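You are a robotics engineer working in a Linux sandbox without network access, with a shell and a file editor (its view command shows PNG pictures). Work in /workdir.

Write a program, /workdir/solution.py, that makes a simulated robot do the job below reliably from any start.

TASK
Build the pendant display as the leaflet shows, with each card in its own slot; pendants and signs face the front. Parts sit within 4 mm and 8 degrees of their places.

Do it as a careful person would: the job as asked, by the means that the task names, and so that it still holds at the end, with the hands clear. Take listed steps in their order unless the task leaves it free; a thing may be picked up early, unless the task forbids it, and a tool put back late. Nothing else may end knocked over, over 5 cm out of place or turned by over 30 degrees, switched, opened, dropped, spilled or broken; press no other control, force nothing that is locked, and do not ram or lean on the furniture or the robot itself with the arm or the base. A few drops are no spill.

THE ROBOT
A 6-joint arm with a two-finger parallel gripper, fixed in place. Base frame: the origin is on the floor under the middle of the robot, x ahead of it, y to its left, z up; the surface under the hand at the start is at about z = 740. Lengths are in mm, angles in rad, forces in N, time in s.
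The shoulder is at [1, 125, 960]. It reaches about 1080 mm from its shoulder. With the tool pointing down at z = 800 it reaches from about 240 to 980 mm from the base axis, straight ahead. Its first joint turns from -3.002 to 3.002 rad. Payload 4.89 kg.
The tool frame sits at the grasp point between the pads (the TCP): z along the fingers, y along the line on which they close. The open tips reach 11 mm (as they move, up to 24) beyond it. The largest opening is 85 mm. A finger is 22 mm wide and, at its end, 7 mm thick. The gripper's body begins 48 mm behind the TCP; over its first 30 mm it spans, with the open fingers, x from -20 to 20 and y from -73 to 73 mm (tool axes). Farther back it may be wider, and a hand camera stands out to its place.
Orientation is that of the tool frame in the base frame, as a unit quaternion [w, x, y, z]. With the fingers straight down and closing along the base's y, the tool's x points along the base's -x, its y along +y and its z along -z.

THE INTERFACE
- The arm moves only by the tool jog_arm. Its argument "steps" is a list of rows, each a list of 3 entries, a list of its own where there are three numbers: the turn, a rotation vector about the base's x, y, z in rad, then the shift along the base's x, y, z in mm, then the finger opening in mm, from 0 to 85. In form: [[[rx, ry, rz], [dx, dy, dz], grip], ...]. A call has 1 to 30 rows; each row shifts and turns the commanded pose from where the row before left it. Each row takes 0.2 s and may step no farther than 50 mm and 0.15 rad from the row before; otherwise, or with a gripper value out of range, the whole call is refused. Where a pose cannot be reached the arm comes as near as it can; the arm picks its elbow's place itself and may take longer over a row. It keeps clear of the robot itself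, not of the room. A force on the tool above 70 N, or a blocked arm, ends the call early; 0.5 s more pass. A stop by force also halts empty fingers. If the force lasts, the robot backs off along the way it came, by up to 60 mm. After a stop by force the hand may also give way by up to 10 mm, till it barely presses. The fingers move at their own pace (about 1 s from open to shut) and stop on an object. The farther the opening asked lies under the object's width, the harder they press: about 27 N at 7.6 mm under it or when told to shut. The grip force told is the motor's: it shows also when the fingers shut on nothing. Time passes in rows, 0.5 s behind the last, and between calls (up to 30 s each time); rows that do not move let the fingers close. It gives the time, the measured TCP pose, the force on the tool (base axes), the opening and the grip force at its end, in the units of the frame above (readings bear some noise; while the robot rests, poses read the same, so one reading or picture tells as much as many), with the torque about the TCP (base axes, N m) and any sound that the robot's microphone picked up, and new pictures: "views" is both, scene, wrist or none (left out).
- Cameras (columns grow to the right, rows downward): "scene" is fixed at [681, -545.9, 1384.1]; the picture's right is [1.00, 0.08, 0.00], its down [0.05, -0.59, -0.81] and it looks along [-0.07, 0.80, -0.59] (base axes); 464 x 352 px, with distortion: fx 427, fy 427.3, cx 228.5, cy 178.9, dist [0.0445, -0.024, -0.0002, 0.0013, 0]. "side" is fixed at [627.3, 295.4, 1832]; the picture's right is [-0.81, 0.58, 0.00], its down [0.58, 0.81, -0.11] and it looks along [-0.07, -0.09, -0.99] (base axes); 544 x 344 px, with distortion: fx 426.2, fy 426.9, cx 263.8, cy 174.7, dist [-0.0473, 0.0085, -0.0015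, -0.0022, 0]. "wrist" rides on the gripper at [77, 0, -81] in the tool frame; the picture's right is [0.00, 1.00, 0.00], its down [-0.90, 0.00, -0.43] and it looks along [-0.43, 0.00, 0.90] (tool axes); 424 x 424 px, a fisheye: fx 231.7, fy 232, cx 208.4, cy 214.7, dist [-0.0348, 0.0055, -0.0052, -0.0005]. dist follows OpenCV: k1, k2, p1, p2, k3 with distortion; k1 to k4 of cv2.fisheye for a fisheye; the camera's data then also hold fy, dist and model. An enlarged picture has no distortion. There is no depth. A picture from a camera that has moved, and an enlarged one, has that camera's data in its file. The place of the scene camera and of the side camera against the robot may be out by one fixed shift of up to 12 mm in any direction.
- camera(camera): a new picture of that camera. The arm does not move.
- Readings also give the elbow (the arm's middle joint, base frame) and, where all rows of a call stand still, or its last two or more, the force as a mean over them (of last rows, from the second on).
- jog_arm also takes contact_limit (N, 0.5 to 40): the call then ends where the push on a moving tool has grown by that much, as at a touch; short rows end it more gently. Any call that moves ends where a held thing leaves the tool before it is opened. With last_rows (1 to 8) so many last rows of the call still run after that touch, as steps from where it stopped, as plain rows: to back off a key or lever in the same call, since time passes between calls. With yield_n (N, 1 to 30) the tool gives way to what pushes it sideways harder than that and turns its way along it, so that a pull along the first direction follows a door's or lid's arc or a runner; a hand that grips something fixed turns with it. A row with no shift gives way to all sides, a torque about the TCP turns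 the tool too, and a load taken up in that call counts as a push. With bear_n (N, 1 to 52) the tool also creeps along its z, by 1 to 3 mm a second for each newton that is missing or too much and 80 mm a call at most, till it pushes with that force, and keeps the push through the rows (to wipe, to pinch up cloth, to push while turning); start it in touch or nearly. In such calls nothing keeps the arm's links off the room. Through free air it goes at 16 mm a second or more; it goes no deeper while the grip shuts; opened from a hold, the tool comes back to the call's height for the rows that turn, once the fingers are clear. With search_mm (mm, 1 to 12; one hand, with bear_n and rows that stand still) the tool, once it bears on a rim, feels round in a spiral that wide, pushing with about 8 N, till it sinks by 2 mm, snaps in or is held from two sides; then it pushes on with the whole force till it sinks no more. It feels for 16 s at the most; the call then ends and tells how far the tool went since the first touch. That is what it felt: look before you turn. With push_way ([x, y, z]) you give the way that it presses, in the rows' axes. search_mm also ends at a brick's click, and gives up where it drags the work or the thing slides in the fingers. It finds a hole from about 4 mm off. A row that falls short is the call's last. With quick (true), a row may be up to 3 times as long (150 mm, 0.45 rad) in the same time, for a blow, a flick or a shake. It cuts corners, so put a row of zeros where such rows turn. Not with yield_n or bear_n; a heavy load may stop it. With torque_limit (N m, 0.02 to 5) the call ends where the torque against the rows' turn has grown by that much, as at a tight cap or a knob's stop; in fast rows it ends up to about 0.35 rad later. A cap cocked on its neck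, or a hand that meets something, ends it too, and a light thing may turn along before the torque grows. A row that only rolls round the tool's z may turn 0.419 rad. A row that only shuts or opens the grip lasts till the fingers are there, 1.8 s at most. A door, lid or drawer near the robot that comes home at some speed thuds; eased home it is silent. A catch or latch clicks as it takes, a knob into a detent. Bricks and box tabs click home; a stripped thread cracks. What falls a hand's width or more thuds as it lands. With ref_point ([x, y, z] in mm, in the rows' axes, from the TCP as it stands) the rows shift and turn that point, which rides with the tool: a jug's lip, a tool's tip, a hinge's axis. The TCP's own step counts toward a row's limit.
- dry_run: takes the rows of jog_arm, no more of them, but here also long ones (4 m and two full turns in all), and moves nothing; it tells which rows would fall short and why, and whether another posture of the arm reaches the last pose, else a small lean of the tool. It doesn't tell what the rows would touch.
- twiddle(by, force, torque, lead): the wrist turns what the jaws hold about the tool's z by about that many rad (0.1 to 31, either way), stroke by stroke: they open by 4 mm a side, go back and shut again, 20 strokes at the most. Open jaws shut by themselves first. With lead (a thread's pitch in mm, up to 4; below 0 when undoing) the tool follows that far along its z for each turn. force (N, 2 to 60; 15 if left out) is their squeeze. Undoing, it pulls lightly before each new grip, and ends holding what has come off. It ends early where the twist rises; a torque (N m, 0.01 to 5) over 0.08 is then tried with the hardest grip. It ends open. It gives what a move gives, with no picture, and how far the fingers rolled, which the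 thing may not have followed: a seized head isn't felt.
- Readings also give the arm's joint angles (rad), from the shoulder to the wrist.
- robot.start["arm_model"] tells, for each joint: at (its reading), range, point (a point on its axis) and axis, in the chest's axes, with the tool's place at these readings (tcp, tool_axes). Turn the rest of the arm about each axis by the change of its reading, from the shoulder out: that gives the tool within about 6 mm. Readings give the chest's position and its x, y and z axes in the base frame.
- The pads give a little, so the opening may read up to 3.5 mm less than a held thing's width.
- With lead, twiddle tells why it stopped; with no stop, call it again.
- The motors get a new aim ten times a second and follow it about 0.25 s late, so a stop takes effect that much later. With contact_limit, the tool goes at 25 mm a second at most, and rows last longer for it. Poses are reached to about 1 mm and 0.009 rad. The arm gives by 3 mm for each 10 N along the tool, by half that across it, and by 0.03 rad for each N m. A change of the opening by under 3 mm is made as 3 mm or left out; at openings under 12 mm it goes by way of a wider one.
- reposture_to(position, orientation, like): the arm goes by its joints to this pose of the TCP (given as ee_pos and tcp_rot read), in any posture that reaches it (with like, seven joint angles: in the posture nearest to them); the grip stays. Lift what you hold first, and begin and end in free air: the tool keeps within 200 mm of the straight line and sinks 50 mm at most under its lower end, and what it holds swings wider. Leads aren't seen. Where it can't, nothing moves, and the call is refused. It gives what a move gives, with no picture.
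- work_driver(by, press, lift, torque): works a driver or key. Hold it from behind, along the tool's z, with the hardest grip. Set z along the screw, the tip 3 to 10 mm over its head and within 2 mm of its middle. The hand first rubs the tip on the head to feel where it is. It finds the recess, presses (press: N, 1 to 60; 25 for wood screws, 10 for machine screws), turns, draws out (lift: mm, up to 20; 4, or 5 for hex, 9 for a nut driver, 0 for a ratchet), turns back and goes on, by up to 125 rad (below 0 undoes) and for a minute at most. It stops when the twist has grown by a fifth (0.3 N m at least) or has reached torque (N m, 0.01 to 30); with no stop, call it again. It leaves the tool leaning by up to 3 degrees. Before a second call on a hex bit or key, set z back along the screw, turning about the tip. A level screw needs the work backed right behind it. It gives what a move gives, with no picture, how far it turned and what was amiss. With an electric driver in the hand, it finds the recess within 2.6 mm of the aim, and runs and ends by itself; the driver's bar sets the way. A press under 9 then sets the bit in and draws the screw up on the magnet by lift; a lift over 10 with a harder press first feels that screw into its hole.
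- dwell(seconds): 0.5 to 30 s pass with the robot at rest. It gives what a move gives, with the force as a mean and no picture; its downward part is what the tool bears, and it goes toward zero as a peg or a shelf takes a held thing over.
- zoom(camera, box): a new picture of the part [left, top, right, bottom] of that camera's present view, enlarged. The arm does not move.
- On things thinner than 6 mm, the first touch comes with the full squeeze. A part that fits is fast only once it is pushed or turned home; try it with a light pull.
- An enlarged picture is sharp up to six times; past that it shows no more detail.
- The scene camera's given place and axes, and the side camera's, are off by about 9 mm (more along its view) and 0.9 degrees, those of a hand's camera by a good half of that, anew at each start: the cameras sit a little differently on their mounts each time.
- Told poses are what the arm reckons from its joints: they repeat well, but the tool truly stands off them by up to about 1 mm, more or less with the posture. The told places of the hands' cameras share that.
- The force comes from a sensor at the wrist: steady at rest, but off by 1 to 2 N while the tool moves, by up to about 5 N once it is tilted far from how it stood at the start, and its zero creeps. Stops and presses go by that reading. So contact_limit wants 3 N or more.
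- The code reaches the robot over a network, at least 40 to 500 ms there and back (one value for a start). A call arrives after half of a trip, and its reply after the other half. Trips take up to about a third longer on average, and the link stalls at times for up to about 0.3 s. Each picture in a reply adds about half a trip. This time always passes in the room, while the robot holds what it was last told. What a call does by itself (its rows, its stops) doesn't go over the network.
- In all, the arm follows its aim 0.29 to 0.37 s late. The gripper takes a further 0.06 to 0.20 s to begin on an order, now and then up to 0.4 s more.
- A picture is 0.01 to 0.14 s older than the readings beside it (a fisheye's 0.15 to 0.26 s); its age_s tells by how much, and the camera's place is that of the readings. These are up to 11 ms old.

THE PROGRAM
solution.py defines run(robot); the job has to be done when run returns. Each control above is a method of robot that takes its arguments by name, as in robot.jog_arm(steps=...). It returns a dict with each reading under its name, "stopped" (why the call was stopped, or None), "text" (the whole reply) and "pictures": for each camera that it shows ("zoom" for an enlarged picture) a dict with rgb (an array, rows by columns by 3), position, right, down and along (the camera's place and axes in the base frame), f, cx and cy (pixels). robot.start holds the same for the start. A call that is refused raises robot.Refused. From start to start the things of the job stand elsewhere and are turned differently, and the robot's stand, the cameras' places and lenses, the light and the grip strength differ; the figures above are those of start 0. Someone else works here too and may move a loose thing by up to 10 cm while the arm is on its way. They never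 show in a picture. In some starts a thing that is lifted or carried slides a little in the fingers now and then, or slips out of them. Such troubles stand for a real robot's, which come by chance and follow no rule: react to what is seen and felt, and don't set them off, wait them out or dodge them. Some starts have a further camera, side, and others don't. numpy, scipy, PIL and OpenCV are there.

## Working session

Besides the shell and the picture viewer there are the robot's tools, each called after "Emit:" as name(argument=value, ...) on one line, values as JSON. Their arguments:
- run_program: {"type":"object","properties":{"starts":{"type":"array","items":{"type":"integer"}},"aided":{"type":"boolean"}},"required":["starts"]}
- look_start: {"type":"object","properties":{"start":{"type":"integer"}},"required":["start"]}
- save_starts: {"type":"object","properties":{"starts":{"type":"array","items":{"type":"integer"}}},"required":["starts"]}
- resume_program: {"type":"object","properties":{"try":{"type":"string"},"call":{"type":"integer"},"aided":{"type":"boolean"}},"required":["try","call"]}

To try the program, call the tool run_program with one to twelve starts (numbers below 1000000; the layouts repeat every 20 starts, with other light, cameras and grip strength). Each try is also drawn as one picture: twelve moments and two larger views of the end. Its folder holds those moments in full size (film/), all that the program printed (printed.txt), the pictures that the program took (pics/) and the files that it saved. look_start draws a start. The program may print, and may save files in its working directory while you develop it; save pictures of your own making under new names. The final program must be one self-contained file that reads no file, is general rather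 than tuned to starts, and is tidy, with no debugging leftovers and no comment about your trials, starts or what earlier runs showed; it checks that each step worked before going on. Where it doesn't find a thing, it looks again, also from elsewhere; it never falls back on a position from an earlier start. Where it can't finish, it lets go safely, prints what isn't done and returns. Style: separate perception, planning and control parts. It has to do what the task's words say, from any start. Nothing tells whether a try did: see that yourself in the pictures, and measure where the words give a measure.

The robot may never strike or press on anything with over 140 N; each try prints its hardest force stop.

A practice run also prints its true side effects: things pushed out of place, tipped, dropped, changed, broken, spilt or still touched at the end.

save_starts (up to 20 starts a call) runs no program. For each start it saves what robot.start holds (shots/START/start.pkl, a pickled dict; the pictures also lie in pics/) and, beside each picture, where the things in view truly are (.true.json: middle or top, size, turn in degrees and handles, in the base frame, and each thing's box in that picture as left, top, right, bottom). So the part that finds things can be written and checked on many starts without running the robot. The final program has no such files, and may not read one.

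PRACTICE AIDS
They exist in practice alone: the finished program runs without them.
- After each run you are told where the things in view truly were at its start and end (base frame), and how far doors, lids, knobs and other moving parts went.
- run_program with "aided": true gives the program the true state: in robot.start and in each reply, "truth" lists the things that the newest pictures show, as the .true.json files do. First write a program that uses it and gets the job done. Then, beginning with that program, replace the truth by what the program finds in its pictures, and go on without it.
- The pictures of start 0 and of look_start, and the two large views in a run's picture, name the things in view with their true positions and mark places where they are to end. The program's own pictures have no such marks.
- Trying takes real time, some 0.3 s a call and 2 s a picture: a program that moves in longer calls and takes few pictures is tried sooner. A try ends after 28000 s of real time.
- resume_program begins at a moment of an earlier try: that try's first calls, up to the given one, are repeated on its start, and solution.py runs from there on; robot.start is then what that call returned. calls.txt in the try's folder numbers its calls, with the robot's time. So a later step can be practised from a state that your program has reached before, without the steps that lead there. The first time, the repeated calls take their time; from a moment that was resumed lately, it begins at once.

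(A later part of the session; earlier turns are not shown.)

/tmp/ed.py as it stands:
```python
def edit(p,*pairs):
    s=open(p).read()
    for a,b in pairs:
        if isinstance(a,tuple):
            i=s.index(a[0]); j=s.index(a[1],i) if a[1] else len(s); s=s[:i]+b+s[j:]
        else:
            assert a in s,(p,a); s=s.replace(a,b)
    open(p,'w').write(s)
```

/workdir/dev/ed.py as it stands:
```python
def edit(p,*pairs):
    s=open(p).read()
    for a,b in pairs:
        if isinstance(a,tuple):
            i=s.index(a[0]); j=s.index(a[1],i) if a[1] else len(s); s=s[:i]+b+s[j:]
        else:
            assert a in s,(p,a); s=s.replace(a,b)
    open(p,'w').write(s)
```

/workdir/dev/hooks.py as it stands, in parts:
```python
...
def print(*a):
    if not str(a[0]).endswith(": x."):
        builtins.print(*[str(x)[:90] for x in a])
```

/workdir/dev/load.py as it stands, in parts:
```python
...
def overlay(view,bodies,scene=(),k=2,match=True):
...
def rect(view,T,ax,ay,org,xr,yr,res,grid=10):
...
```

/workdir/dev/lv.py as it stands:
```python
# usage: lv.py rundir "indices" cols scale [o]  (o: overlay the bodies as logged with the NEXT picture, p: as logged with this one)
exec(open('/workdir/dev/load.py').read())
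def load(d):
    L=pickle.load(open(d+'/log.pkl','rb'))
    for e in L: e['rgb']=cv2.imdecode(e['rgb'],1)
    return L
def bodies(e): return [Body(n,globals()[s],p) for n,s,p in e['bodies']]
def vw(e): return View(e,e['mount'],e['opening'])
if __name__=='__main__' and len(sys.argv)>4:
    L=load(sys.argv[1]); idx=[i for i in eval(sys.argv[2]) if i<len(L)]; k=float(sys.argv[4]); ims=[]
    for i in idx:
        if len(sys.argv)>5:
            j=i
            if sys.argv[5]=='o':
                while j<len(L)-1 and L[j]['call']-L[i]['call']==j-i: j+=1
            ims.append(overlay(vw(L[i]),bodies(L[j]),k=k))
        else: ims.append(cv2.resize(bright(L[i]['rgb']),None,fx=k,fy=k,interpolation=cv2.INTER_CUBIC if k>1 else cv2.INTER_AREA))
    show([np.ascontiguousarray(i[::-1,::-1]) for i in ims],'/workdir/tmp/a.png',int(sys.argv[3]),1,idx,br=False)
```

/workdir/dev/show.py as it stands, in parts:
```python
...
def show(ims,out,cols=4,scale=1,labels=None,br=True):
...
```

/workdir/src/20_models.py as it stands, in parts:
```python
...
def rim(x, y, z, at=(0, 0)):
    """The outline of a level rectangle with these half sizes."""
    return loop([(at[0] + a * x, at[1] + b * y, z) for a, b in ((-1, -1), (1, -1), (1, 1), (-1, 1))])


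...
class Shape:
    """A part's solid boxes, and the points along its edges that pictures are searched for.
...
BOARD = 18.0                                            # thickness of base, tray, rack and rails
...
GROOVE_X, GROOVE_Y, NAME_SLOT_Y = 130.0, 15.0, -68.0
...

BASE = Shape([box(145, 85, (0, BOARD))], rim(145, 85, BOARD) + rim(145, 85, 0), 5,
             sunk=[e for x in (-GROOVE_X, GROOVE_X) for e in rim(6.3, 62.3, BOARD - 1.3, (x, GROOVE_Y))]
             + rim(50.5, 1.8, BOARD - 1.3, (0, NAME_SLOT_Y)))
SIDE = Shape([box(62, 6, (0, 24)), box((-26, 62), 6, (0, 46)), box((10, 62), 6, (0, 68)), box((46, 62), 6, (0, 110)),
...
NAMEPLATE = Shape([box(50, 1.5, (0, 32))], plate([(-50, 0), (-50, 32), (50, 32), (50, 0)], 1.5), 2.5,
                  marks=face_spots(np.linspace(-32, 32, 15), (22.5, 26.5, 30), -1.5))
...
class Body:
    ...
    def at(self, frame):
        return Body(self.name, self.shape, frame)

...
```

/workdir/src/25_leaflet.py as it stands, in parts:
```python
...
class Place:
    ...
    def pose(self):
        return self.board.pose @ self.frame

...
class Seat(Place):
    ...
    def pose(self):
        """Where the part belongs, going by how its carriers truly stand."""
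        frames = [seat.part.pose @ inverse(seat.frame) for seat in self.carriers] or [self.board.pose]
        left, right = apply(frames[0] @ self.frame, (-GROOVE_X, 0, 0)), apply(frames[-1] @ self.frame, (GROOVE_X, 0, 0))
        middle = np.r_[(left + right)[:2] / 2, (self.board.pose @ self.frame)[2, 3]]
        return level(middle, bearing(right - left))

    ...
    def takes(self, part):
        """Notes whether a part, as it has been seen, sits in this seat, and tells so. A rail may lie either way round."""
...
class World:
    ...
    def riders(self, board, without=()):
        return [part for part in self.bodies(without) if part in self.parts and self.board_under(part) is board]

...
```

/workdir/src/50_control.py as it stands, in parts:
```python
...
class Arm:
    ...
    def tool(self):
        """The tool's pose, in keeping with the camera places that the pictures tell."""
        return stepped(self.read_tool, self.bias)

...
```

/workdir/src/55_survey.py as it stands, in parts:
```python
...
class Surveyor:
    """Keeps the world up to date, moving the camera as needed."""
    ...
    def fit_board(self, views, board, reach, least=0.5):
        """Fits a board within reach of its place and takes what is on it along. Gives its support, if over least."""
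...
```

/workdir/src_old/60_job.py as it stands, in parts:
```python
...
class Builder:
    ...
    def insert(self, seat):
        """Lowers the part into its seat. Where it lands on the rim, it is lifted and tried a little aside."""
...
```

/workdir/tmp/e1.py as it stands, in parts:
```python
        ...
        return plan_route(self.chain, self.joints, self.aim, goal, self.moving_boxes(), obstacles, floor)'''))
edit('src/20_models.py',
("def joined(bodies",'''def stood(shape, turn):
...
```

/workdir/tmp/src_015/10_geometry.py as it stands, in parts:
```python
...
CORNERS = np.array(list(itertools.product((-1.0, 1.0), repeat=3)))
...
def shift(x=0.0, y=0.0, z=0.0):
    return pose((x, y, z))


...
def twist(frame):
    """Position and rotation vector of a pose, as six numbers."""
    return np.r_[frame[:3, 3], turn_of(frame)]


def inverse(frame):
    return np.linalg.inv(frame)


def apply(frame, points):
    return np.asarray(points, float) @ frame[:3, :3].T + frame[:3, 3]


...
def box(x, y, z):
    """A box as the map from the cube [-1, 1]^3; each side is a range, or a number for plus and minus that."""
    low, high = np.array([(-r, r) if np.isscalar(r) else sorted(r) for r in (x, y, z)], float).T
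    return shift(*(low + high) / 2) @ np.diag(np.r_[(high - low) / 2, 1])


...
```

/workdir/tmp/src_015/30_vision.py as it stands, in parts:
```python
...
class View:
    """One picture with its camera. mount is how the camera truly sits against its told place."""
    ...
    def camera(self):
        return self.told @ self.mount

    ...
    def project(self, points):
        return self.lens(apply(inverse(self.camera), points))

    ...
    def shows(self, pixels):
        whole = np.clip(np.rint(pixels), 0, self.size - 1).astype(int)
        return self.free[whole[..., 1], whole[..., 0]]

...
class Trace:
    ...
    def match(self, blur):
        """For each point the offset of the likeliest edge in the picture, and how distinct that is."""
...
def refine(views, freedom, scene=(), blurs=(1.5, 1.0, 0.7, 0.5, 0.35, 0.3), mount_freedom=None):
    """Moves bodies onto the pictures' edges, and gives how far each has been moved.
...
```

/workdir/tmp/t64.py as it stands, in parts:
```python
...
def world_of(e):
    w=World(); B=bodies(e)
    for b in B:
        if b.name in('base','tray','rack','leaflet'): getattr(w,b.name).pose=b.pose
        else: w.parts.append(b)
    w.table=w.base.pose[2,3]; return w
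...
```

```bash
cd /workdir; python3 dev/lv.py runs/021_start5 "[308,309,310,311,312,317]" 3 1.2 o; grep -h -B8 "SEATED nameplate" runs/01[789]*/notes.txt runs/02*/notes.txt | grep -E "down" | cut -c1-130
```

```text
[453|151] down (0, 0) False [-0.196  0.006 -2.79  -0.    -0.001 -0.001] -2.8 [-2.4 -0.4  3.8]
[456|156] down (0, 0) True [-0.761  0.178 -3.504 -0.006 -0.    -0.001] -3.5 [-1.3  1.   1.8]
[587|209] down (0, 0) True [-0.153  0.725 -3.399  0.006 -0.005  0.003] -3.4 [-0.3 -0.5  0.1]
[424|138] down (0, 0) True [ 0.519  0.233 -3.1   -0.003  0.001  0.001] -3.1 [ 0.9 -0.2 -0.6]
[425|143] down (0, 0) True [-0.292  0.826 -2.669  0.001  0.004 -0.004] -2.7 [-0.6 -0.1  0.6]
[751|257] down (0, 0) True [-0.313 -0.061 -1.933 -0.006 -0.002 -0.002] -1.9 [-0.9  1.   0.4]
[426|144] down (0, -4.5) True [ 0.577 -4.161  6.304  0.004  0.    -0.005] 6.3 [-0.2  0.2  0.8]
[428|144] down (0, 0) True [ 0.806  0.472  3.343  0.004  0.    -0.005] 3.3 [-0.3  0.7  1. ]
[430|144] down (-1.5, 0) True [-1.151  1.236  1.1    0.004 -0.006 -0.004] 1.1 [ 0.  -0.3  0.5]
[513|163] down (-4.5, 0) True [-3.186 -0.172  4.296  0.003 -0.001  0.   ] 4.3 [-0.7  1.   2.2]
[515|163] down (4.5, 0) True [ 6.871 -0.191  4.299  0.003 -0.001  0.   ] 4.3 [-0.8  0.2  2.7]
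[517|163] down (-6, 0) True [-5.056  0.289  2.096  0.004  0.002  0.   ] 2.1 [-0.7  1.1  2.2]
[543|170] down (0, -1.3) True [-1.592 -0.711  3.762  0.002  0.002 -0.005] 3.8 [ 0.6 -0.7  0.4]
[545|170] down (-3, 0) True [-5.352  0.448  4.195  0.003  0.008 -0.003] 4.2 [ 1.  -1.4 -0.2]
[547|170] down (3, 0) True [ 0.761  0.14   2.089 -0.001 -0.003 -0.002] 2.1 [ 0.9 -0.7 -1.3]
[463|156] down (0, 0) False [ 0.608 -0.603 -3.563  0.001  0.002 -0.   ] -3.6 [0.7 0.7 5.5]
[486|168] down (0, 0) True [-0.715 -0.091 -0.539 -0.001  0.002 -0.   ] -0.5 [1.3 0.6 1.9]
[449|131] down (-3, 0) True [-3.284 -1.146  4.607  0.001 -0.003  0.002] 4.6 [ 0.7 -1.4  1.9]
[451|131] down (3, 0) True [ 3.058 -1.326  4.839  0.001  0.     0.002] 4.8 [ 0.3 -1.3  1.4]
[453|131] down (0, 2.6) True [ 0.635  1.286  2.095  0.001 -0.005  0.003] 2.1 [ 0.9  0.5 -0.1]
[583|202] down (0, 0) True [ 0.632  0.402 -3.53   0.003  0.002 -0.   ] -3.5 [ 0.9 -0.9  0.6]
[429|139] down (0, 0) False [ 0.05   0.677 -5.599  0.006 -0.     0.001] -5.6 [-0.8 -4.4  1.1]
[497|177] down (0, 0) True [ 0.033  1.061 -2.275 -0.003  0.004 -0.001] -2.3 [0.1 0.1 2. ]
[7705|1639] down (0, 0) True [ 0.424  0.163 -1.54   0.     0.     0.003] -1.5 [-1.7  0.4  3.8]
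[430|139] down (0, 0) True [1.232 0.489 0.68  0.001 0.005 0.   ] 0.7 [0.4 0.8 0.6]
[450|150] down (0, 0) True [-0.011  0.988 -3.485 -0.007  0.    -0.001] -3.5 [-0.5 -0.3  0.2]
[479|157] down (0, 0) False [ 0.84   0.226 -3.804 -0.001 -0.002 -0.005] -3.8 [-1.3 -1.9  5.8]
[531|177] down (0, 0) True [-0.026  0.277 -2.738  0.001 -0.003  0.003] -2.7 [ 0.7  1.1 -0.3]
[458|153] down (0, 0) True [-0.085  1.314 -3.056 -0.001 -0.003 -0.003] -3.1 [ 0.  -0.6 -0.5]
[443|152] down (0, 0) True [ 0.631  0.66  -4.779  0.002  0.001 -0.002] -4.8 [-1.1  0.1  1.5]
[433|150] down (0, 0) True [-0.715  0.22   3.413  0.     0.001 -0.002] 3.4 [-0.8 -0.9  0.6]
[435|150] down (0, -4.5) True [-1.062 -4.865  6.546  0.     0.    -0.003] 6.5 [-0.8 -0.4  0.8]
[437|150] down (0, 0) True [-0.723  0.114 -2.24   0.     0.001 -0.   ] -2.2 [-0.4 -0.4  0.9]
[639|210] down (0, 0) True [ 0.232  0.355  1.961  0.005 -0.003  0.001] 2.0 [ 1.7 -2.  -1.6]
[742|254] down (0, 0) False [ 0.714  0.069 -2.984  0.001 -0.002  0.003] -3.0 [-1.8 -0.3  4.3]
[732|255] down (0, 0) False [ 0.594  0.499 -3.903 -0.001  0.003 -0.003] -3.9 [-1.4 -1.1  2.5]
[1026|335] down (0, 0) True [ 1.248 -0.394 -2.199 -0.001  0.    -0.006] -2.2 [1.4 1.8 0.4]
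[987|314] down (0, 0) True [ 0.463 -0.218 -2.229 -0.005  0.001  0.002] -2.2 [-2.   0.   0.1]
[994|309] down (0, 0) True [-0.566 -0.167  2.409 -0.004  0.006 -0.002] 2.4 [-0.2 -2.1 -2.2]
[996|309] down (0, -4.5) True [-0.679 -4.842  4.813  0.002  0.001 -0.001] 4.8 [-0.3 -1.8 -1. ]
[998|309] down (0, 0) True [-0.47  -0.318  1.667  0.002  0.001 -0.001] 1.7 [ 0.1 -2.2 -2.1]
```

View /workdir/tmp/a.png

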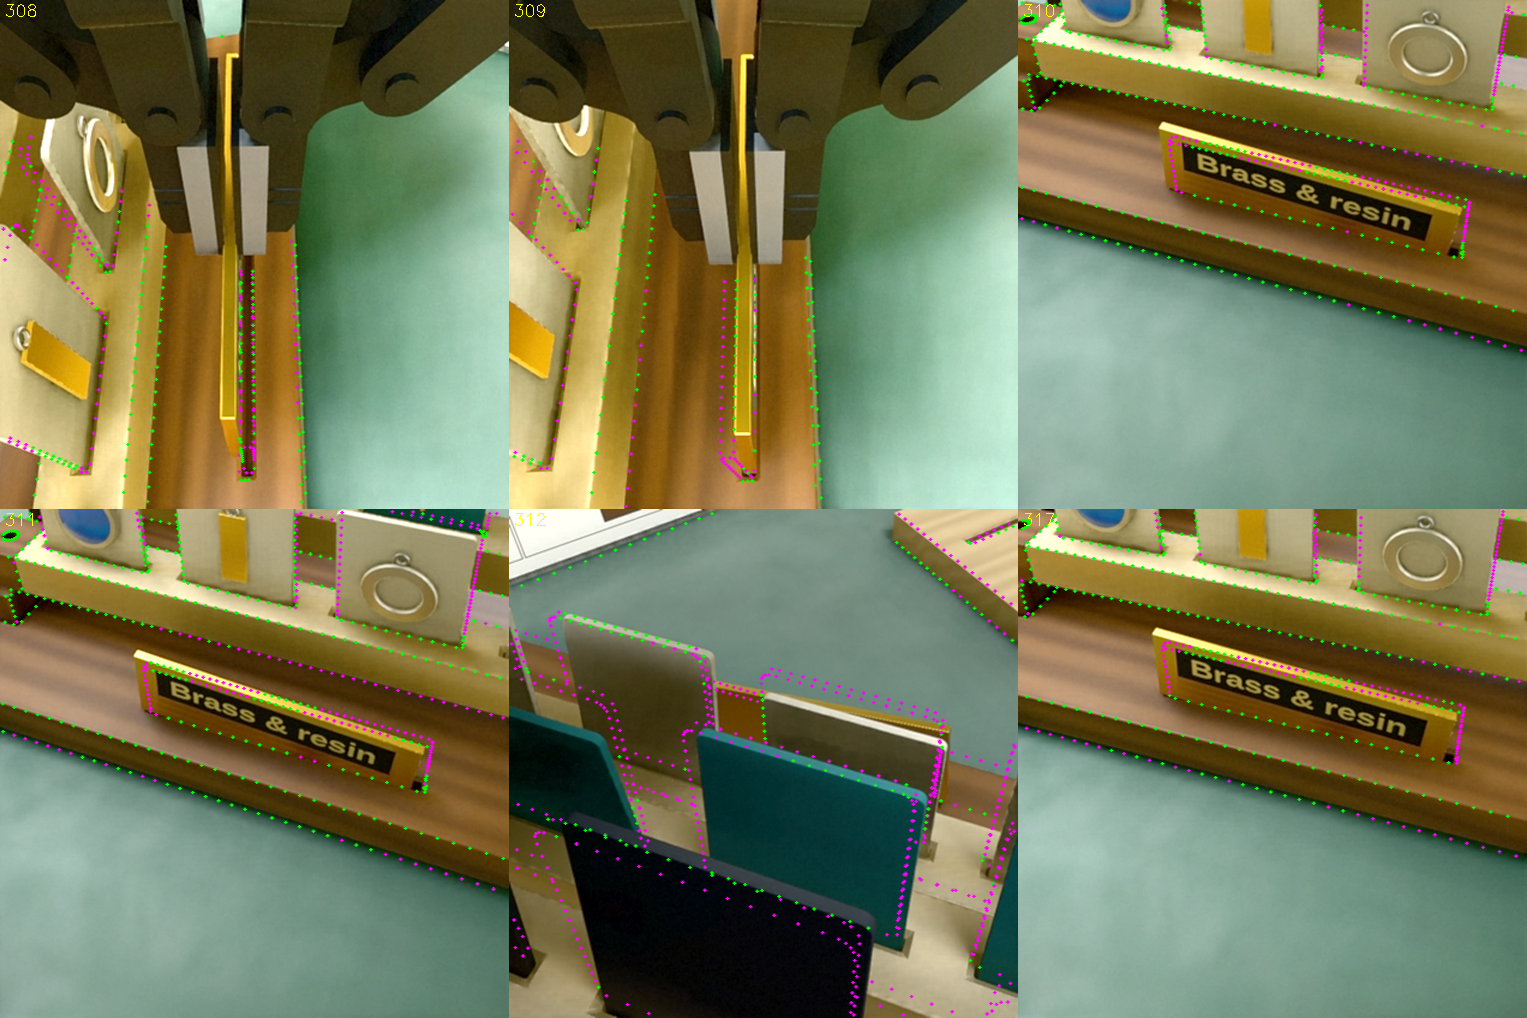

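```bash
cd /workdir; cat dev/truth.py | head -60; cat > tmp/t86.py <<'EOF'
exec(open('/workdir/dev/lv.py').read().split("if __name__")[0])
import os
for d in sys.argv[1:]:
    if not os.path.exists(d+'/log.pkl'): continue
    L=pickle.load(open(d+'/log.pkl','rb'))
    for i,e in enumerate(L):
        if e['held']=='nameplate' and e.get('truth'):
            T={t['name']:t for t in e['truth']}
            print(d,i,[ (k,v['centre'],v.get('turn',v.get('yaw'))) for k,v in T.items() if 'base' in k or 'name' in k])
EOF
python3 tmp/t86.py runs/021_start5; python3 - <<'EOF'
import pickle
L=pickle.load(open('/workdir/runs/021_start5/log.pkl','rb')); print(L[309]['truth'][:3])
EOF
```

```text
def truth_bodies(T):
    """dev only: bodies from the truth list"""
    out=[]
    for t in T:
        c=np.array(t['centre']); n=t['name']; yaw=t['yaw']*DEG
        sh={'display base':BASE,'stepped side':SIDE,'slotted rail':RAIL,'header sign':HEADER,'brass nameplate':NAMEPLATE}.get(n,CARD if 'card' in n else None)
        if sh is None: continue
        if sh is SIDE: yaw+=np.pi/2
        f=level(c,yaw)@spin(x=(np.pi/2 if t['tilt']>60 else 0))@shift(*-sh.middle)
        out.append(Body(n,sh,f))
    return out
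runs/021_start5 308 [('display base', [588.0, 126.0, 749.0], 83.0), ('brass nameplate', [661.0, 115.0, 811.0], 83.0)]
runs/021_start5 309 [('display base', [588.0, 126.0, 749.0], 83.0), ('brass nameplate', [660.0, 115.0, 785.0], 83.0)]
[{'name': 'display base', 'centre': [588.0, 126.0, 749.0], 'size': [290.0, 170.0, 18.0], 'yaw': 83.0, 'tilt': 0, 'foot_top_z': [740.0, 758.0]}, {'name': 'stepped side', 'centre': [588.0, 257.0, 814.0], 'size': [12.0, 124.0, 132.0], 'yaw': 83.0, 'tilt': 0, 'foot_top_z': [748.0, 880.0]}, {'name': 'stepped side', 'centre': [558.0, -1.0, 814.0], 'size': [12.0, 124.0, 132.0], 'yaw': 83.0, 'tilt': 0, 'foot_top_z': [748.0, 880.0]}]
```

```bash
cd /workdir; cat > tmp/t86.py <<'EOF'
exec(open('/workdir/dev/lv.py').read().split("if __name__")[0])
import os
for d in sys.argv[1:]:
    if not os.path.exists(d+'/log.pkl'): continue
    L=pickle.load(open(d+'/log.pkl','rb'))
    for i,e in enumerate(L):
        if e['held']=='nameplate' and e.get('truth') and L[i+1]['held']=='nameplate' and L[i+2]['held']!='nameplate' and 'bodies' in e:
            T={t['name']:t for t in e['truth']}
            if 'display base' not in T or 'brass nameplate' not in T: continue
            n=L[i+1]; B={b[0]:b[2] for b in n['bodies']}; R=B['base'][:3,:3]
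            v=View(dict(e,rgb=np.zeros((4,4,3))),e['mount']); 
            plate=apply(v.tool@inverse(n['grasp']),NAMEPLATE.middle)
            eb=(apply(B['base'],BASE.middle)-T['display base']['centre'])@R; ep=(plate-T['brass nameplate']['centre'])@R
            T2={t['name']:t for t in n['truth']}
            rel=(np.array(T2['brass nameplate']['centre'])-T2['display base']['centre'])@R
            print(d[5:],i,'base err',eb.round(1),'plate err',ep.round(1),'true x at entry %.1f'%rel[0],'cam x %d'%apply(inverse(B['base']),v.camera[:3,3])[0])
EOF
python3 tmp/t86.py runs/01[0-6]* runs/02* 2>&1 | cut -c1-200
```

```text
011_start11 135 base err [-1.6 -0.1  0.7] plate err [-0.4  0.8  0.3] true x at entry 0.1 cam x -75
013_start10 177 base err [-2.4  0.1  1. ] plate err [-1.4 -0.4  0.1] true x at entry -1.9 cam x -58
013_start13 171 base err [-1.3  0.2  0.4] plate err [ 0.3 -0.  -1.3] true x at entry -1.8 cam x -94
016_start15 625 base err [-1.4 -0.2  0.1] plate err [28.8  4.5 -8.2] true x at entry -265.0 cam x -201
016_start2 583 base err [ 1.  -0.6  1.7] plate err [ 0.7 -0.8  1.4] true x at entry 0.9 cam x -80
016_start5 531 base err [0.8 1.  0.2] plate err [-0.1 -1.2  0.9] true x at entry 93.5 cam x 172
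016_start5 549 base err [0.3 0.9 0.1] plate err [-0.2 -0.2 -0.2] true x at entry 52.4 cam x 164
016_start5 556 base err [-0.5  0.4  1.8] plate err [ 2.4  1.1 -1. ] true x at entry -3.8 cam x -80
016_start5 599 base err [-0.2  0.5  1.3] plate err [0.1 0.7 0.9] true x at entry 0.1 cam x -127
020_start15 209 base err [-2.6 -0.5  1.1] plate err [-1.  -1.1  0.2] true x at entry -1.9 cam x -74
020_start3 253 base err [0.2 0.7 0.4] plate err [ 0.9  1.3 -0.3] true x at entry -0.6 cam x -70
020_start7 230 base err [-1.  -0.8 -0.2] plate err [-0.1 -0.9  1.2] true x at entry -201.9 cam x -334
020_start7 247 base err [-0.7 -0.9 -0.3] plate err [-0.9 -0.2  0.6] true x at entry -203.2 cam x -207
020_start7 254 base err [-1.1 -0.3  0. ] plate err [-0.4 -1.   0.4] true x at entry -0.6 cam x 75
021_start1 334 base err [1.5 0.4 0.1] plate err [1.2 0.  0.2] true x at entry 0.0 cam x -72
021_start10 313 base err [-1.3  0.6  1.1] plate err [-0.3 -0.   0.9] true x at entry -0.6 cam x -70
021_start5 308 base err [-0.3  0.8  0.8] plate err [ 1.3  0.2 -0.2] true x at entry -2.1 cam x -78
```

```bash
cd /workdir; cat > tmp/t87.py <<'EOF'
exec(open('/workdir/dev/lv.py').read().split("if __name__")[0])
def note(*a): print(*a)
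ims=[]
for d,i in (('020_start15',209),('021_start5',308),('013_start10',177)):
    L=load('runs/'+d)
    for j in (i,i+1):
        e=L[j]; v=vw(e); B=bodies(L[i+1]); g=L[i+1]['grasp']
        for b in B:
            if b.name=='nameplate': b.pose=v.tool@inverse(g)
        ims.append(overlay(v,B,k=1.2))
        print(d,j,[ (b.name,twist(b.pose).round(2)) for b in bodies(L[j]) if b.name=='base'])
show([np.ascontiguousarray(i[::-1,::-1]) for i in ims],'/workdir/tmp/a.png',3,1,list(range(6)),br=False)
EOF
python3 tmp/t87.py
```

```text
020_start15 209 [('base', array([629.67, 169.14, 740.52,   0.  ,   0.  ,  -0.73]))]
020_start15 210 [('base', array([628.7 , 170.33, 741.07,   0.  ,   0.  ,  -0.73]))]
021_start5 308 [('base', array([586.65, 126.  , 740.11,   0.  ,   0.  ,   1.45]))]
021_start5 309 [('base', array([587.17, 125.76, 740.77,   0.  ,   0.  ,   1.45]))]
013_start10 177 [('base', array([597.87, 349.93, 740.82,   0.  ,  -0.  ,  -3.02]))]
013_start10 178 [('base', array([598.43, 350.18, 740.95,   0.  ,  -0.  ,  -3.02]))]
```

View /workdir/tmp/a.png

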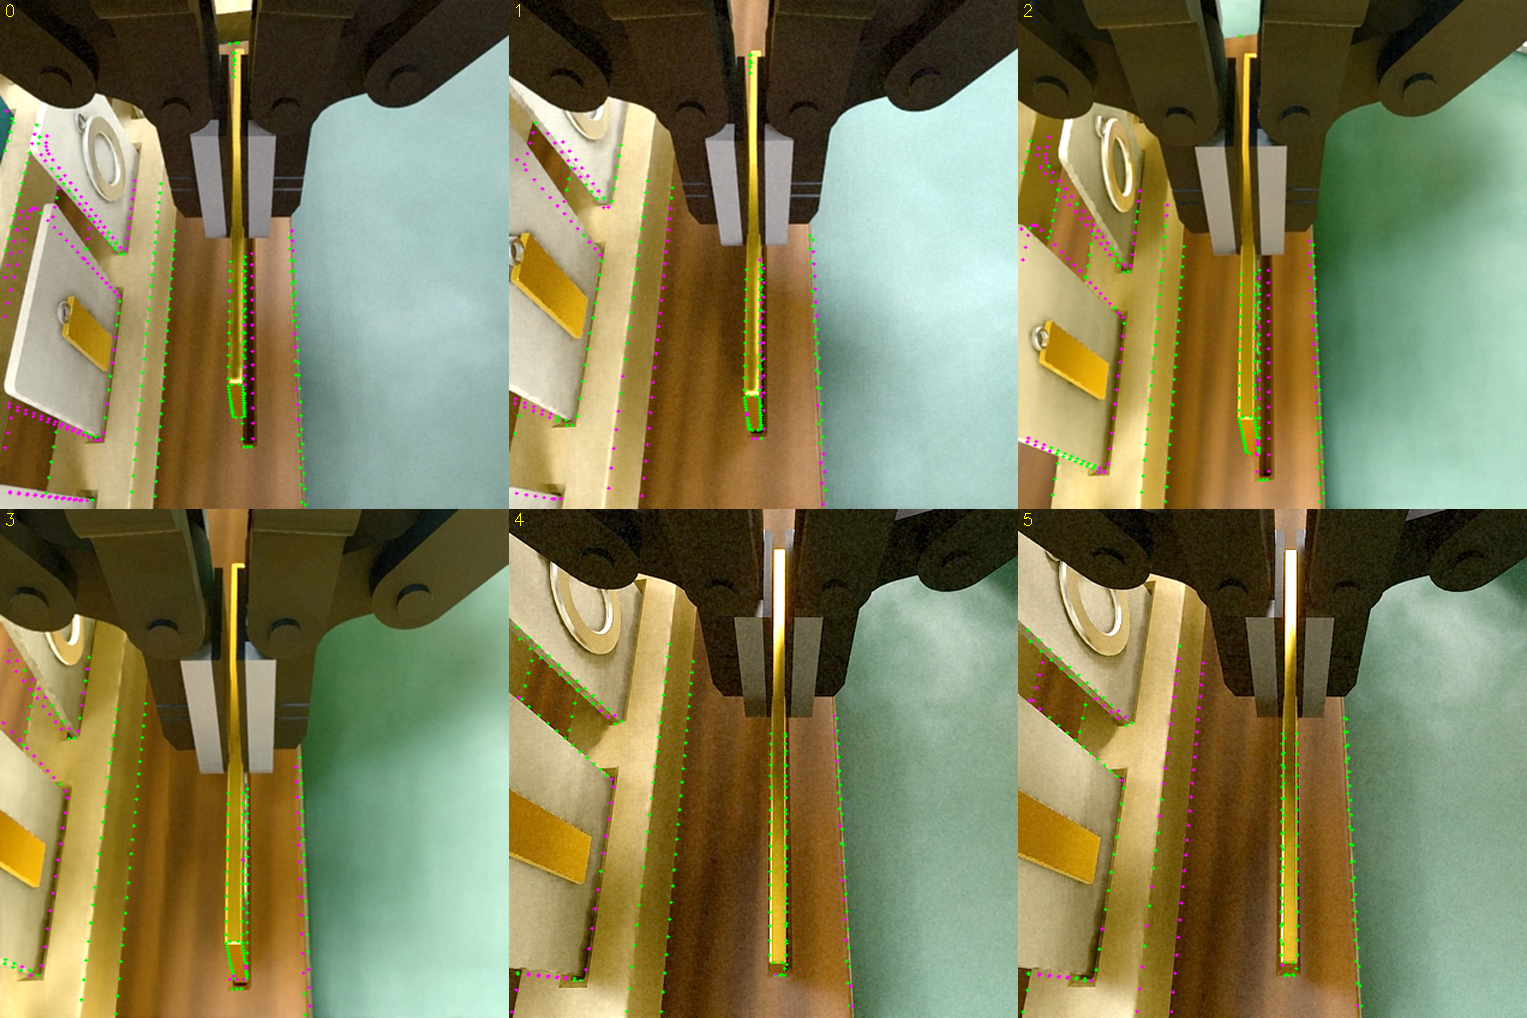

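```bash
cd /workdir; cat > tmp/t88.py <<'EOF'
exec(open('/workdir/dev/lv.py').read().split("if __name__")[0])
def note(*a): pass
ims=[]
for d in ('020_start15','021_start5','021_start1','020_start3','020_start7','021_start10'):
    L=load('runs/'+d); k=[i for i,e in enumerate(L) if e['held']][0]; B=bodies(L[k]); base=[b for b in B if b.name=='base'][0]
    c=[]
    for i in range(k):
        v=View(L[i],L[k]['mount'],L[i]['opening'])
        if v.fisheye: continue
        for sx in (-1,1):
            p=apply(base.pose,(50*sx,-68,18)); 
            if v.shows(v.project(p+CORNERS*5)).all(): c.append((v.focal[0]/np.linalg.norm(v.camera[:3,3]-p),i,sx,v))
    c.sort(key=lambda t:-t[0])
    for s,i,sx,v in c[:3]:
        g=base.at(base.pose); refine([v],{g:(2,2,.3,1e-4,1e-4,.01)},B)
        im=rect(v,g.pose,(sx,0,0),(0,1,0),(0,-68,18),(42,58),(-6,6),0.0625,grid=2)
        ims.append(im); print(d,i,sx,round(s,1),apply(inverse(g.pose),v.camera[:3,3]).round())
show(ims,'/workdir/tmp/a.png',6,1,list(range(len(ims))),br=False)
EOF
python3 tmp/t88.py
```

```text
020_start15 9 1 2.2 [ 19. -48. 174.]
020_start15 10 1 2.0 [  98. -121.  174.]
020_start15 12 1 1.8 [ 91.  31. 173.]
021_start5 9 1 2.9 [ 15. -49. 179.]
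021_start5 10 1 2.7 [ 100. -125.  179.]
021_start5 12 1 2.5 [ 89.  35. 180.]
021_start1 9 1 2.1 [ 22. -48. 175.]
021_start1 10 1 2.0 [  96. -119.  175.]
021_start1 12 1 1.8 [ 94.  27. 174.]
020_start3 9 1 2.1 [ 23. -48. 171.]
020_start3 10 1 2.0 [  96. -118.  172.]
020_start3 12 1 1.8 [ 93.  25. 172.]
020_start7 11 -1 2.1 [-21. -45. 175.]
020_start7 10 -1 2.0 [ -96. -119.  175.]
020_start7 12 -1 1.8 [-95.  29. 175.]
021_start10 11 -1 2.8 [-22. -45. 177.]
021_start10 10 -1 2.7 [ -95. -119.  178.]
021_start10 12 -1 2.4 [-96.  29. 178.]
```

View /workdir/tmp/a.png

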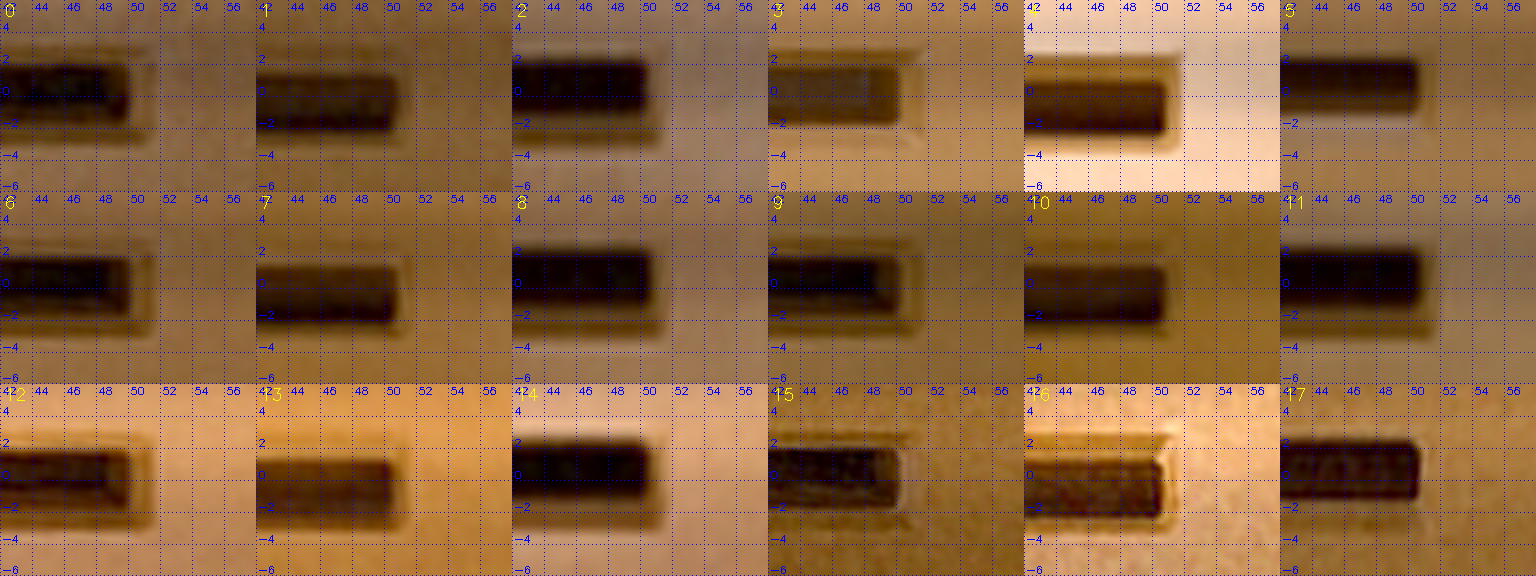

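```bash
cd /workdir; cat > tmp/t89.py <<'EOF'
exec(open('/workdir/dev/lv.py').read().split("if __name__")[0])
def note(*a): pass
ims=[]
for d in ('020_start15','021_start5','013_start10','013_start13','021_start10','018_start21','018_start25','018_start23','020_start3'):
    L=load('runs/'+d); k=[i for i,e in enumerate(L) if e['held']=='nameplate'][0]
    for i in (k,k+1):
        v=vw(L[i]); B=bodies(L[i+1]); base=[b for b in B if b.name=='base'][0]
        sx=np.sign(apply(inverse(base.pose),v.camera[:3,3])[0])
        ims.append(rect(v,base.pose,(sx,0,0),(0,1,0),(0,-68,18),(42,58),(-6,6),0.0625,grid=2)); print(d,i,sx,apply(inverse(base.pose),v.camera[:3,3]).round(),v.focal[0])
show(ims,'/workdir/tmp/a.png',6,1,list(range(len(ims))),br=False)
EOF
python3 tmp/t89.py
```

```text
020_start15 209 -1.0 [-75. -95. 179.] 403.4
020_start15 210 -1.0 [-77. -93. 152.] 415.1
021_start5 308 -1.0 [-79. -98. 188.] 464.9
021_start5 309 -1.0 [-79. -96. 161.] 483.6
013_start10 175 -1.0 [-60. -93. 316.] 417.7
013_start10 176 -1.0 [-58. -89. 150.] 427.1
013_start13 171 -1.0 [-94. -92. 182.] 416.0
013_start13 172 -1.0 [-95. -91. 156.] 439.6
021_start10 312 -1.0 [-76. -94. 321.] 417.9
021_start10 313 -1.0 [-71. -90. 155.] 464.6
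018_start21 143 -1.0 [-80. -93. 188.] 427.1
018_start21 144 -1.0 [-79. -91. 161.] 436.3
018_start25 130 -1.0 [-90. -92. 182.] 456.3
018_start25 131 -1.0 [-89. -88. 156.] 474.2
018_start23 155 -1.0 [-76. -91. 182.] 403.4
018_start23 156 -1.0 [-76. -89. 154.] 415.3
020_start3 251 -1.0 [-71. -94. 179.] 394.0
020_start3 252 -1.0 [-71. -91. 151.] 402.3
```

View /workdir/tmp/a.png

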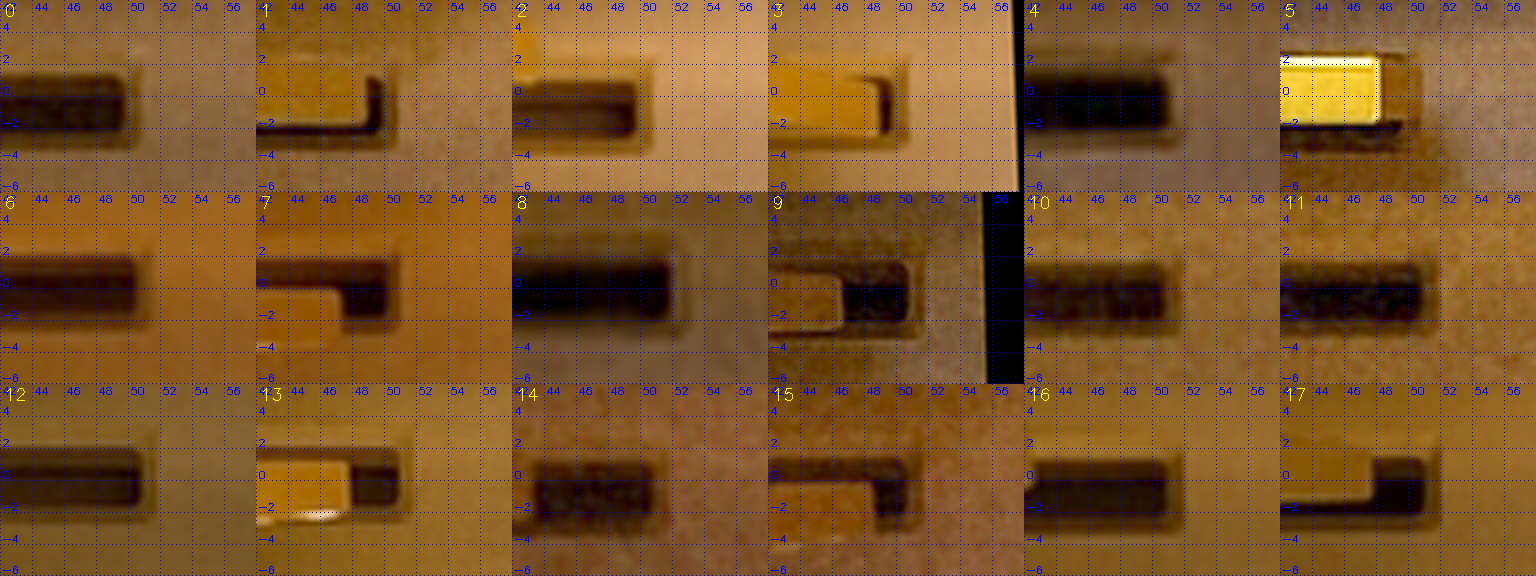

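```bash
cd /workdir; cat > tmp/t90.py <<'EOF'
exec(open('/workdir/tmp/t64.py').read().split("if __name__=='__main__':\n  rng")[0])
import os
class P: pass
def seated(w):
    for _ in range(3):
        for p in w.loose: any(s.takes(p) for s in w.seats if s.ready and s.kind==p.name)
def surv(w,held):
    s=Surveyor.__new__(Surveyor); s.world=w; s.pilot=P(); s.pilot.held=held; return s
if __name__=='__main__':
  for d in sys.argv[1:]:
    L=pickle.load(open(d+'/log.pkl','rb')); ks=[i for i,e in enumerate(L) if e['held']=='nameplate']
    if not ks: continue
    k=ks[0]
    for i in (k,k+1): L[i]['rgb']=cv2.imdecode(L[i]['rgb'],1)
    out=[]
    for dx in (-2,-1,0,1,2):
        w=world_of(L[k]); seated(w); p=[p for p in w.parts if p.name=='nameplate'][0]; s=surv(w,p)
        ref=[b for b in bodies(L[k+1]) if b.name=='base'][0].pose
        m=w.base.pose@shift(dx)@inverse(w.base.pose)
        for b in [w.base]+w.riders(w.base,[p]): b.pose=m@b.pose
        v=vw(L[k]); p.pose=v.tool@inverse(L[k]['grasp']); f=s.fit_board([v],w.base,5); a=twist(inverse(ref)@w.base.pose)[0]
        v=vw(L[k+1]); p.pose=v.tool@inverse(L[k+1]['grasp']); f2=s.fit_board([v],w.base,0)
        out.append('%.1f/%.1f'%(a,twist(inverse(ref)@w.base.pose)[0]))
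    print(d[5:],out,'%.2f %.2f'%(f,f2),flush=True)
EOF
R="runs/020_start15 runs/021_start5 runs/013_start13 runs/021_start10 runs/018_start2[1-9] runs/020_start3 runs/021_start1 runs/017*"
python3 tmp/t90.py $R > tmp/o1.txt; python3 - <<'EOF'
import sys; sys.path.insert(0,'dev')
from ed import edit
edit('src/20_models.py',
("""BASE = Shape([box(145, 85, (0, BOARD))], rim(145, 85, BOARD) + rim(145, 85, 0), 5,
""","""BASE = Shape([box(145, 85, (0, BOARD))],
             rim(145, 85, BOARD) + rim(145, 85, 0) + rim(51.55, 2.2, BOARD, (0, NAME_SLOT_Y))[1::2], 5,
"""),("rim(50.5, 1.8,","rim(50.3, 1.8,"))
EOF
python3 tmp/t90.py $R > tmp/o2.txt; paste tmp/o1.txt tmp/o2.txt | tr -d "',"; grep -h SEATED runs/01[789]*/notes.txt | grep -v 019_start30 | python3 -c "
import sys,re,collections,numpy as np
D=collections.defaultdict(list)
for l in sys.stdin:
    m=re.match(r'\S+ SEATED (.*?) (\d\.\d+) \[(.*)\]',l); D[m[1].split()[-1]].append([float(m[2])]+[float(x) for x in m[3].split()])
np.set_printoptions(precision=3,suppress=True)
for k,v in D.items():
    v=np.array(v); v=v[v[:,0]>.45]; print(k,len(v),'fit p1',np.percentile(v[:,0],[1,5]),'p99',np.percentile(np.abs(v[:,1:]),99,0))"
```

```text
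020_start15 [0.1/0.6 0.1/0.6 0.0/0.6 0.0/0.6 0.0/0.6] 0.62 0.64	020_start15 [0.7/1.2 0.8/1.3 0.9/1.3 0.9/1.3 0.9/1.3] 0.61 0.70
021_start5 [0.9/0.6 0.1/-0.6 0.2/-0.6 -0.0/-0.6 -0.0/-0.6] 0.56 0.63	021_start5 [0.9/0.5 0.9/0.5 0.8/0.5 0.8/0.5 0.8/0.3] 0.53 0.62
013_start13 [0.2/-0.0 -0.0/-0.0 -0.2/-0.0 -0.1/-0.0 -0.1/-0.0] 0.68 0.70	013_start13 [0.8/0.8 0.8/0.9 -0.2/0.4 -0.2/0.4 -0.3/0.4] 0.66 0.67
021_start10 [0.7/-0.7 0.1/-0.8 0.0/-0.8 -0.4/-0.8 -0.4/-0.8] 0.90 0.79	021_start10 [-0.0/-0.9 -0.0/-0.9 -0.1/-0.9 -0.3/-0.9 -0.4/-0.9] 0.90 0.79
018_start21 [1.0/-0.1 1.0/-0.1 -0.0/-0.1 0.0/-0.1 0.0/-0.1] 0.68 0.74	018_start21 [-0.4/-0.2 -0.3/-0.2 -0.3/-0.2 -0.3/-0.3 -0.3/-0.3] 0.70 0.74
018_start22 [0.2/-0.3 0.2/-0.3 0.0/-0.3 -0.0/-0.3 -0.0/-0.3] 0.85 0.75	018_start22 [0.3/-0.4 0.3/-0.4 0.1/-0.4 0.1/-0.4 0.1/-0.4] 0.85 0.76
018_start23 [-0.1/-0.3 -0.1/-0.3 0.0/-0.3 0.1/-0.4 0.1/-0.4] 0.68 0.68	018_start23 [-0.1/-0.4 -0.1/-0.4 -0.0/-0.5 -0.0/-0.4 -0.0/-0.4] 0.66 0.70
018_start24 [-0.1/-0.4 -0.1/-0.4 0.0/-0.2 -0.1/-0.4 -0.1/-0.4] 0.73 0.75	018_start24 [0.0/0.4 0.0/0.4 -0.1/-0.7 -0.2/-0.7 -0.2/-0.7] 0.73 0.76
018_start25 [0.0/0.0 0.0/0.0 0.0/0.0 -0.0/0.0 -0.0/0.0] 0.79 0.71	018_start25 [-0.0/-0.1 -0.1/-0.1 -0.1/-0.1 -0.1/-0.1 -0.1/-0.1] 0.78 0.70
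018_start26 [-0.1/-0.1 -0.1/-0.1 0.0/-0.1 0.0/-0.1 0.0/-0.1] 0.68 0.84	018_start26 [0.8/0.6 0.8/0.6 0.7/0.5 0.7/0.5 0.7/0.5] 0.70 0.82
018_start27 [0.1/0.2 0.2/0.2 0.0/0.2 -0.1/0.1 -0.1/0.1] 0.58 0.68	018_start27 [0.1/-0.0 -0.2/0.0 0.5/0.0 0.8/0.0 0.8/0.0] 0.55 0.71
018_start29 [0.0/0.8 0.0/1.3 -0.0/1.3 -0.0/1.3 0.0/1.3] 0.58 0.58	018_start29 [1.0/1.4 -0.1/1.3 -0.1/1.3 -0.1/1.3 -0.1/1.3] 0.57 0.61
020_start3 [-0.1/-0.0 -0.1/-0.0 -0.0/-0.0 -0.0/-0.0 0.0/-0.0] 0.74 0.67	020_start3 [-0.3/-0.4 -0.3/-0.3 -0.2/-0.3 -0.3/-0.4 -0.3/-0.3] 0.72 0.68
021_start1 [0.0/-0.2 -0.0/-0.2 -0.0/-0.2 -0.0/-0.2 -0.0/-0.2] 0.70 0.74	021_start1 [-0.0/-0.3 -0.1/-0.3 -0.1/-0.3 -0.1/-0.3 -0.1/-0.3] 0.70 0.75
017_start20 [0.2/1.5 0.2/-0.2 -0.0/-0.2 -0.0/-0.2 -0.0/-0.2] 0.88 0.79	017_start20 [0.4/0.7 0.3/0.7 0.1/0.7 0.1/0.6 0.1/0.6] 0.87 0.79
017_start28 [-0.0/0.0 -0.1/0.1 0.0/0.0 -0.7/-0.7 -0.6/-0.7] 0.56 0.70	017_start28 [0.2/-0.4 0.2/-0.4 0.1/-0.4 -0.6/-0.5 -0.6/-0.5] 0.55 0.69
017_start34 [0.1/0.4 0.1/0.4 -0.0/0.4 0.0/0.4 0.0/0.4] 0.71 0.64	017_start34 [0.1/0.3 0.1/0.3 0.4/0.3 0.5/0.3 0.5/0.3] 0.68 0.65
017_start36 [-0.1/-0.5 -0.0/-0.5 0.0/-0.5 -0.2/-0.4 -0.1/-0.4] 0.69 0.80	017_start36 [0.3/-0.4 0.3/-0.4 0.3/-0.5 0.2/-0.2 0.0/-0.2] 0.70 0.78
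017_start38 [0.1/-0.1 0.1/-0.1 0.0/-0.1 -0.6/-0.2 -0.6/-0.2] 0.82 0.72	017_start38 [0.1/-0.5 0.1/-0.5 0.0/-0.5 -0.5/-0.5 -0.5/-0.5] 0.81 0.72
017_start39 [0.0/0.3 -0.8/-0.6 0.0/0.3 -0.0/0.3 0.0/0.3] 0.74 0.77	017_start39 [0.0/0.2 -0.1/0.2 -0.2/0.2 -0.1/0.2 0.0/0.2] 0.75 0.76
side 46 fit p1 [0.689 0.71 ] p99 [2.33  0.779 3.243 0.011 0.053 0.006]
rail 70 fit p1 [0.763 0.82 ] p99 [0.624 0.471 0.384 0.007 0.004 0.004]
card 579 fit p1 [0.64 0.69] p99 [1.305 0.942 0.315 0.131 0.003 0.004]
header 48 fit p1 [0.595 0.66 ] p99 [1.107 1.18  0.594 0.039 0.004 0.003]
nameplate 48 fit p1 [0.825 0.834] p99 [2.075 0.987 0.323 0.134 0.003 0.003]
```

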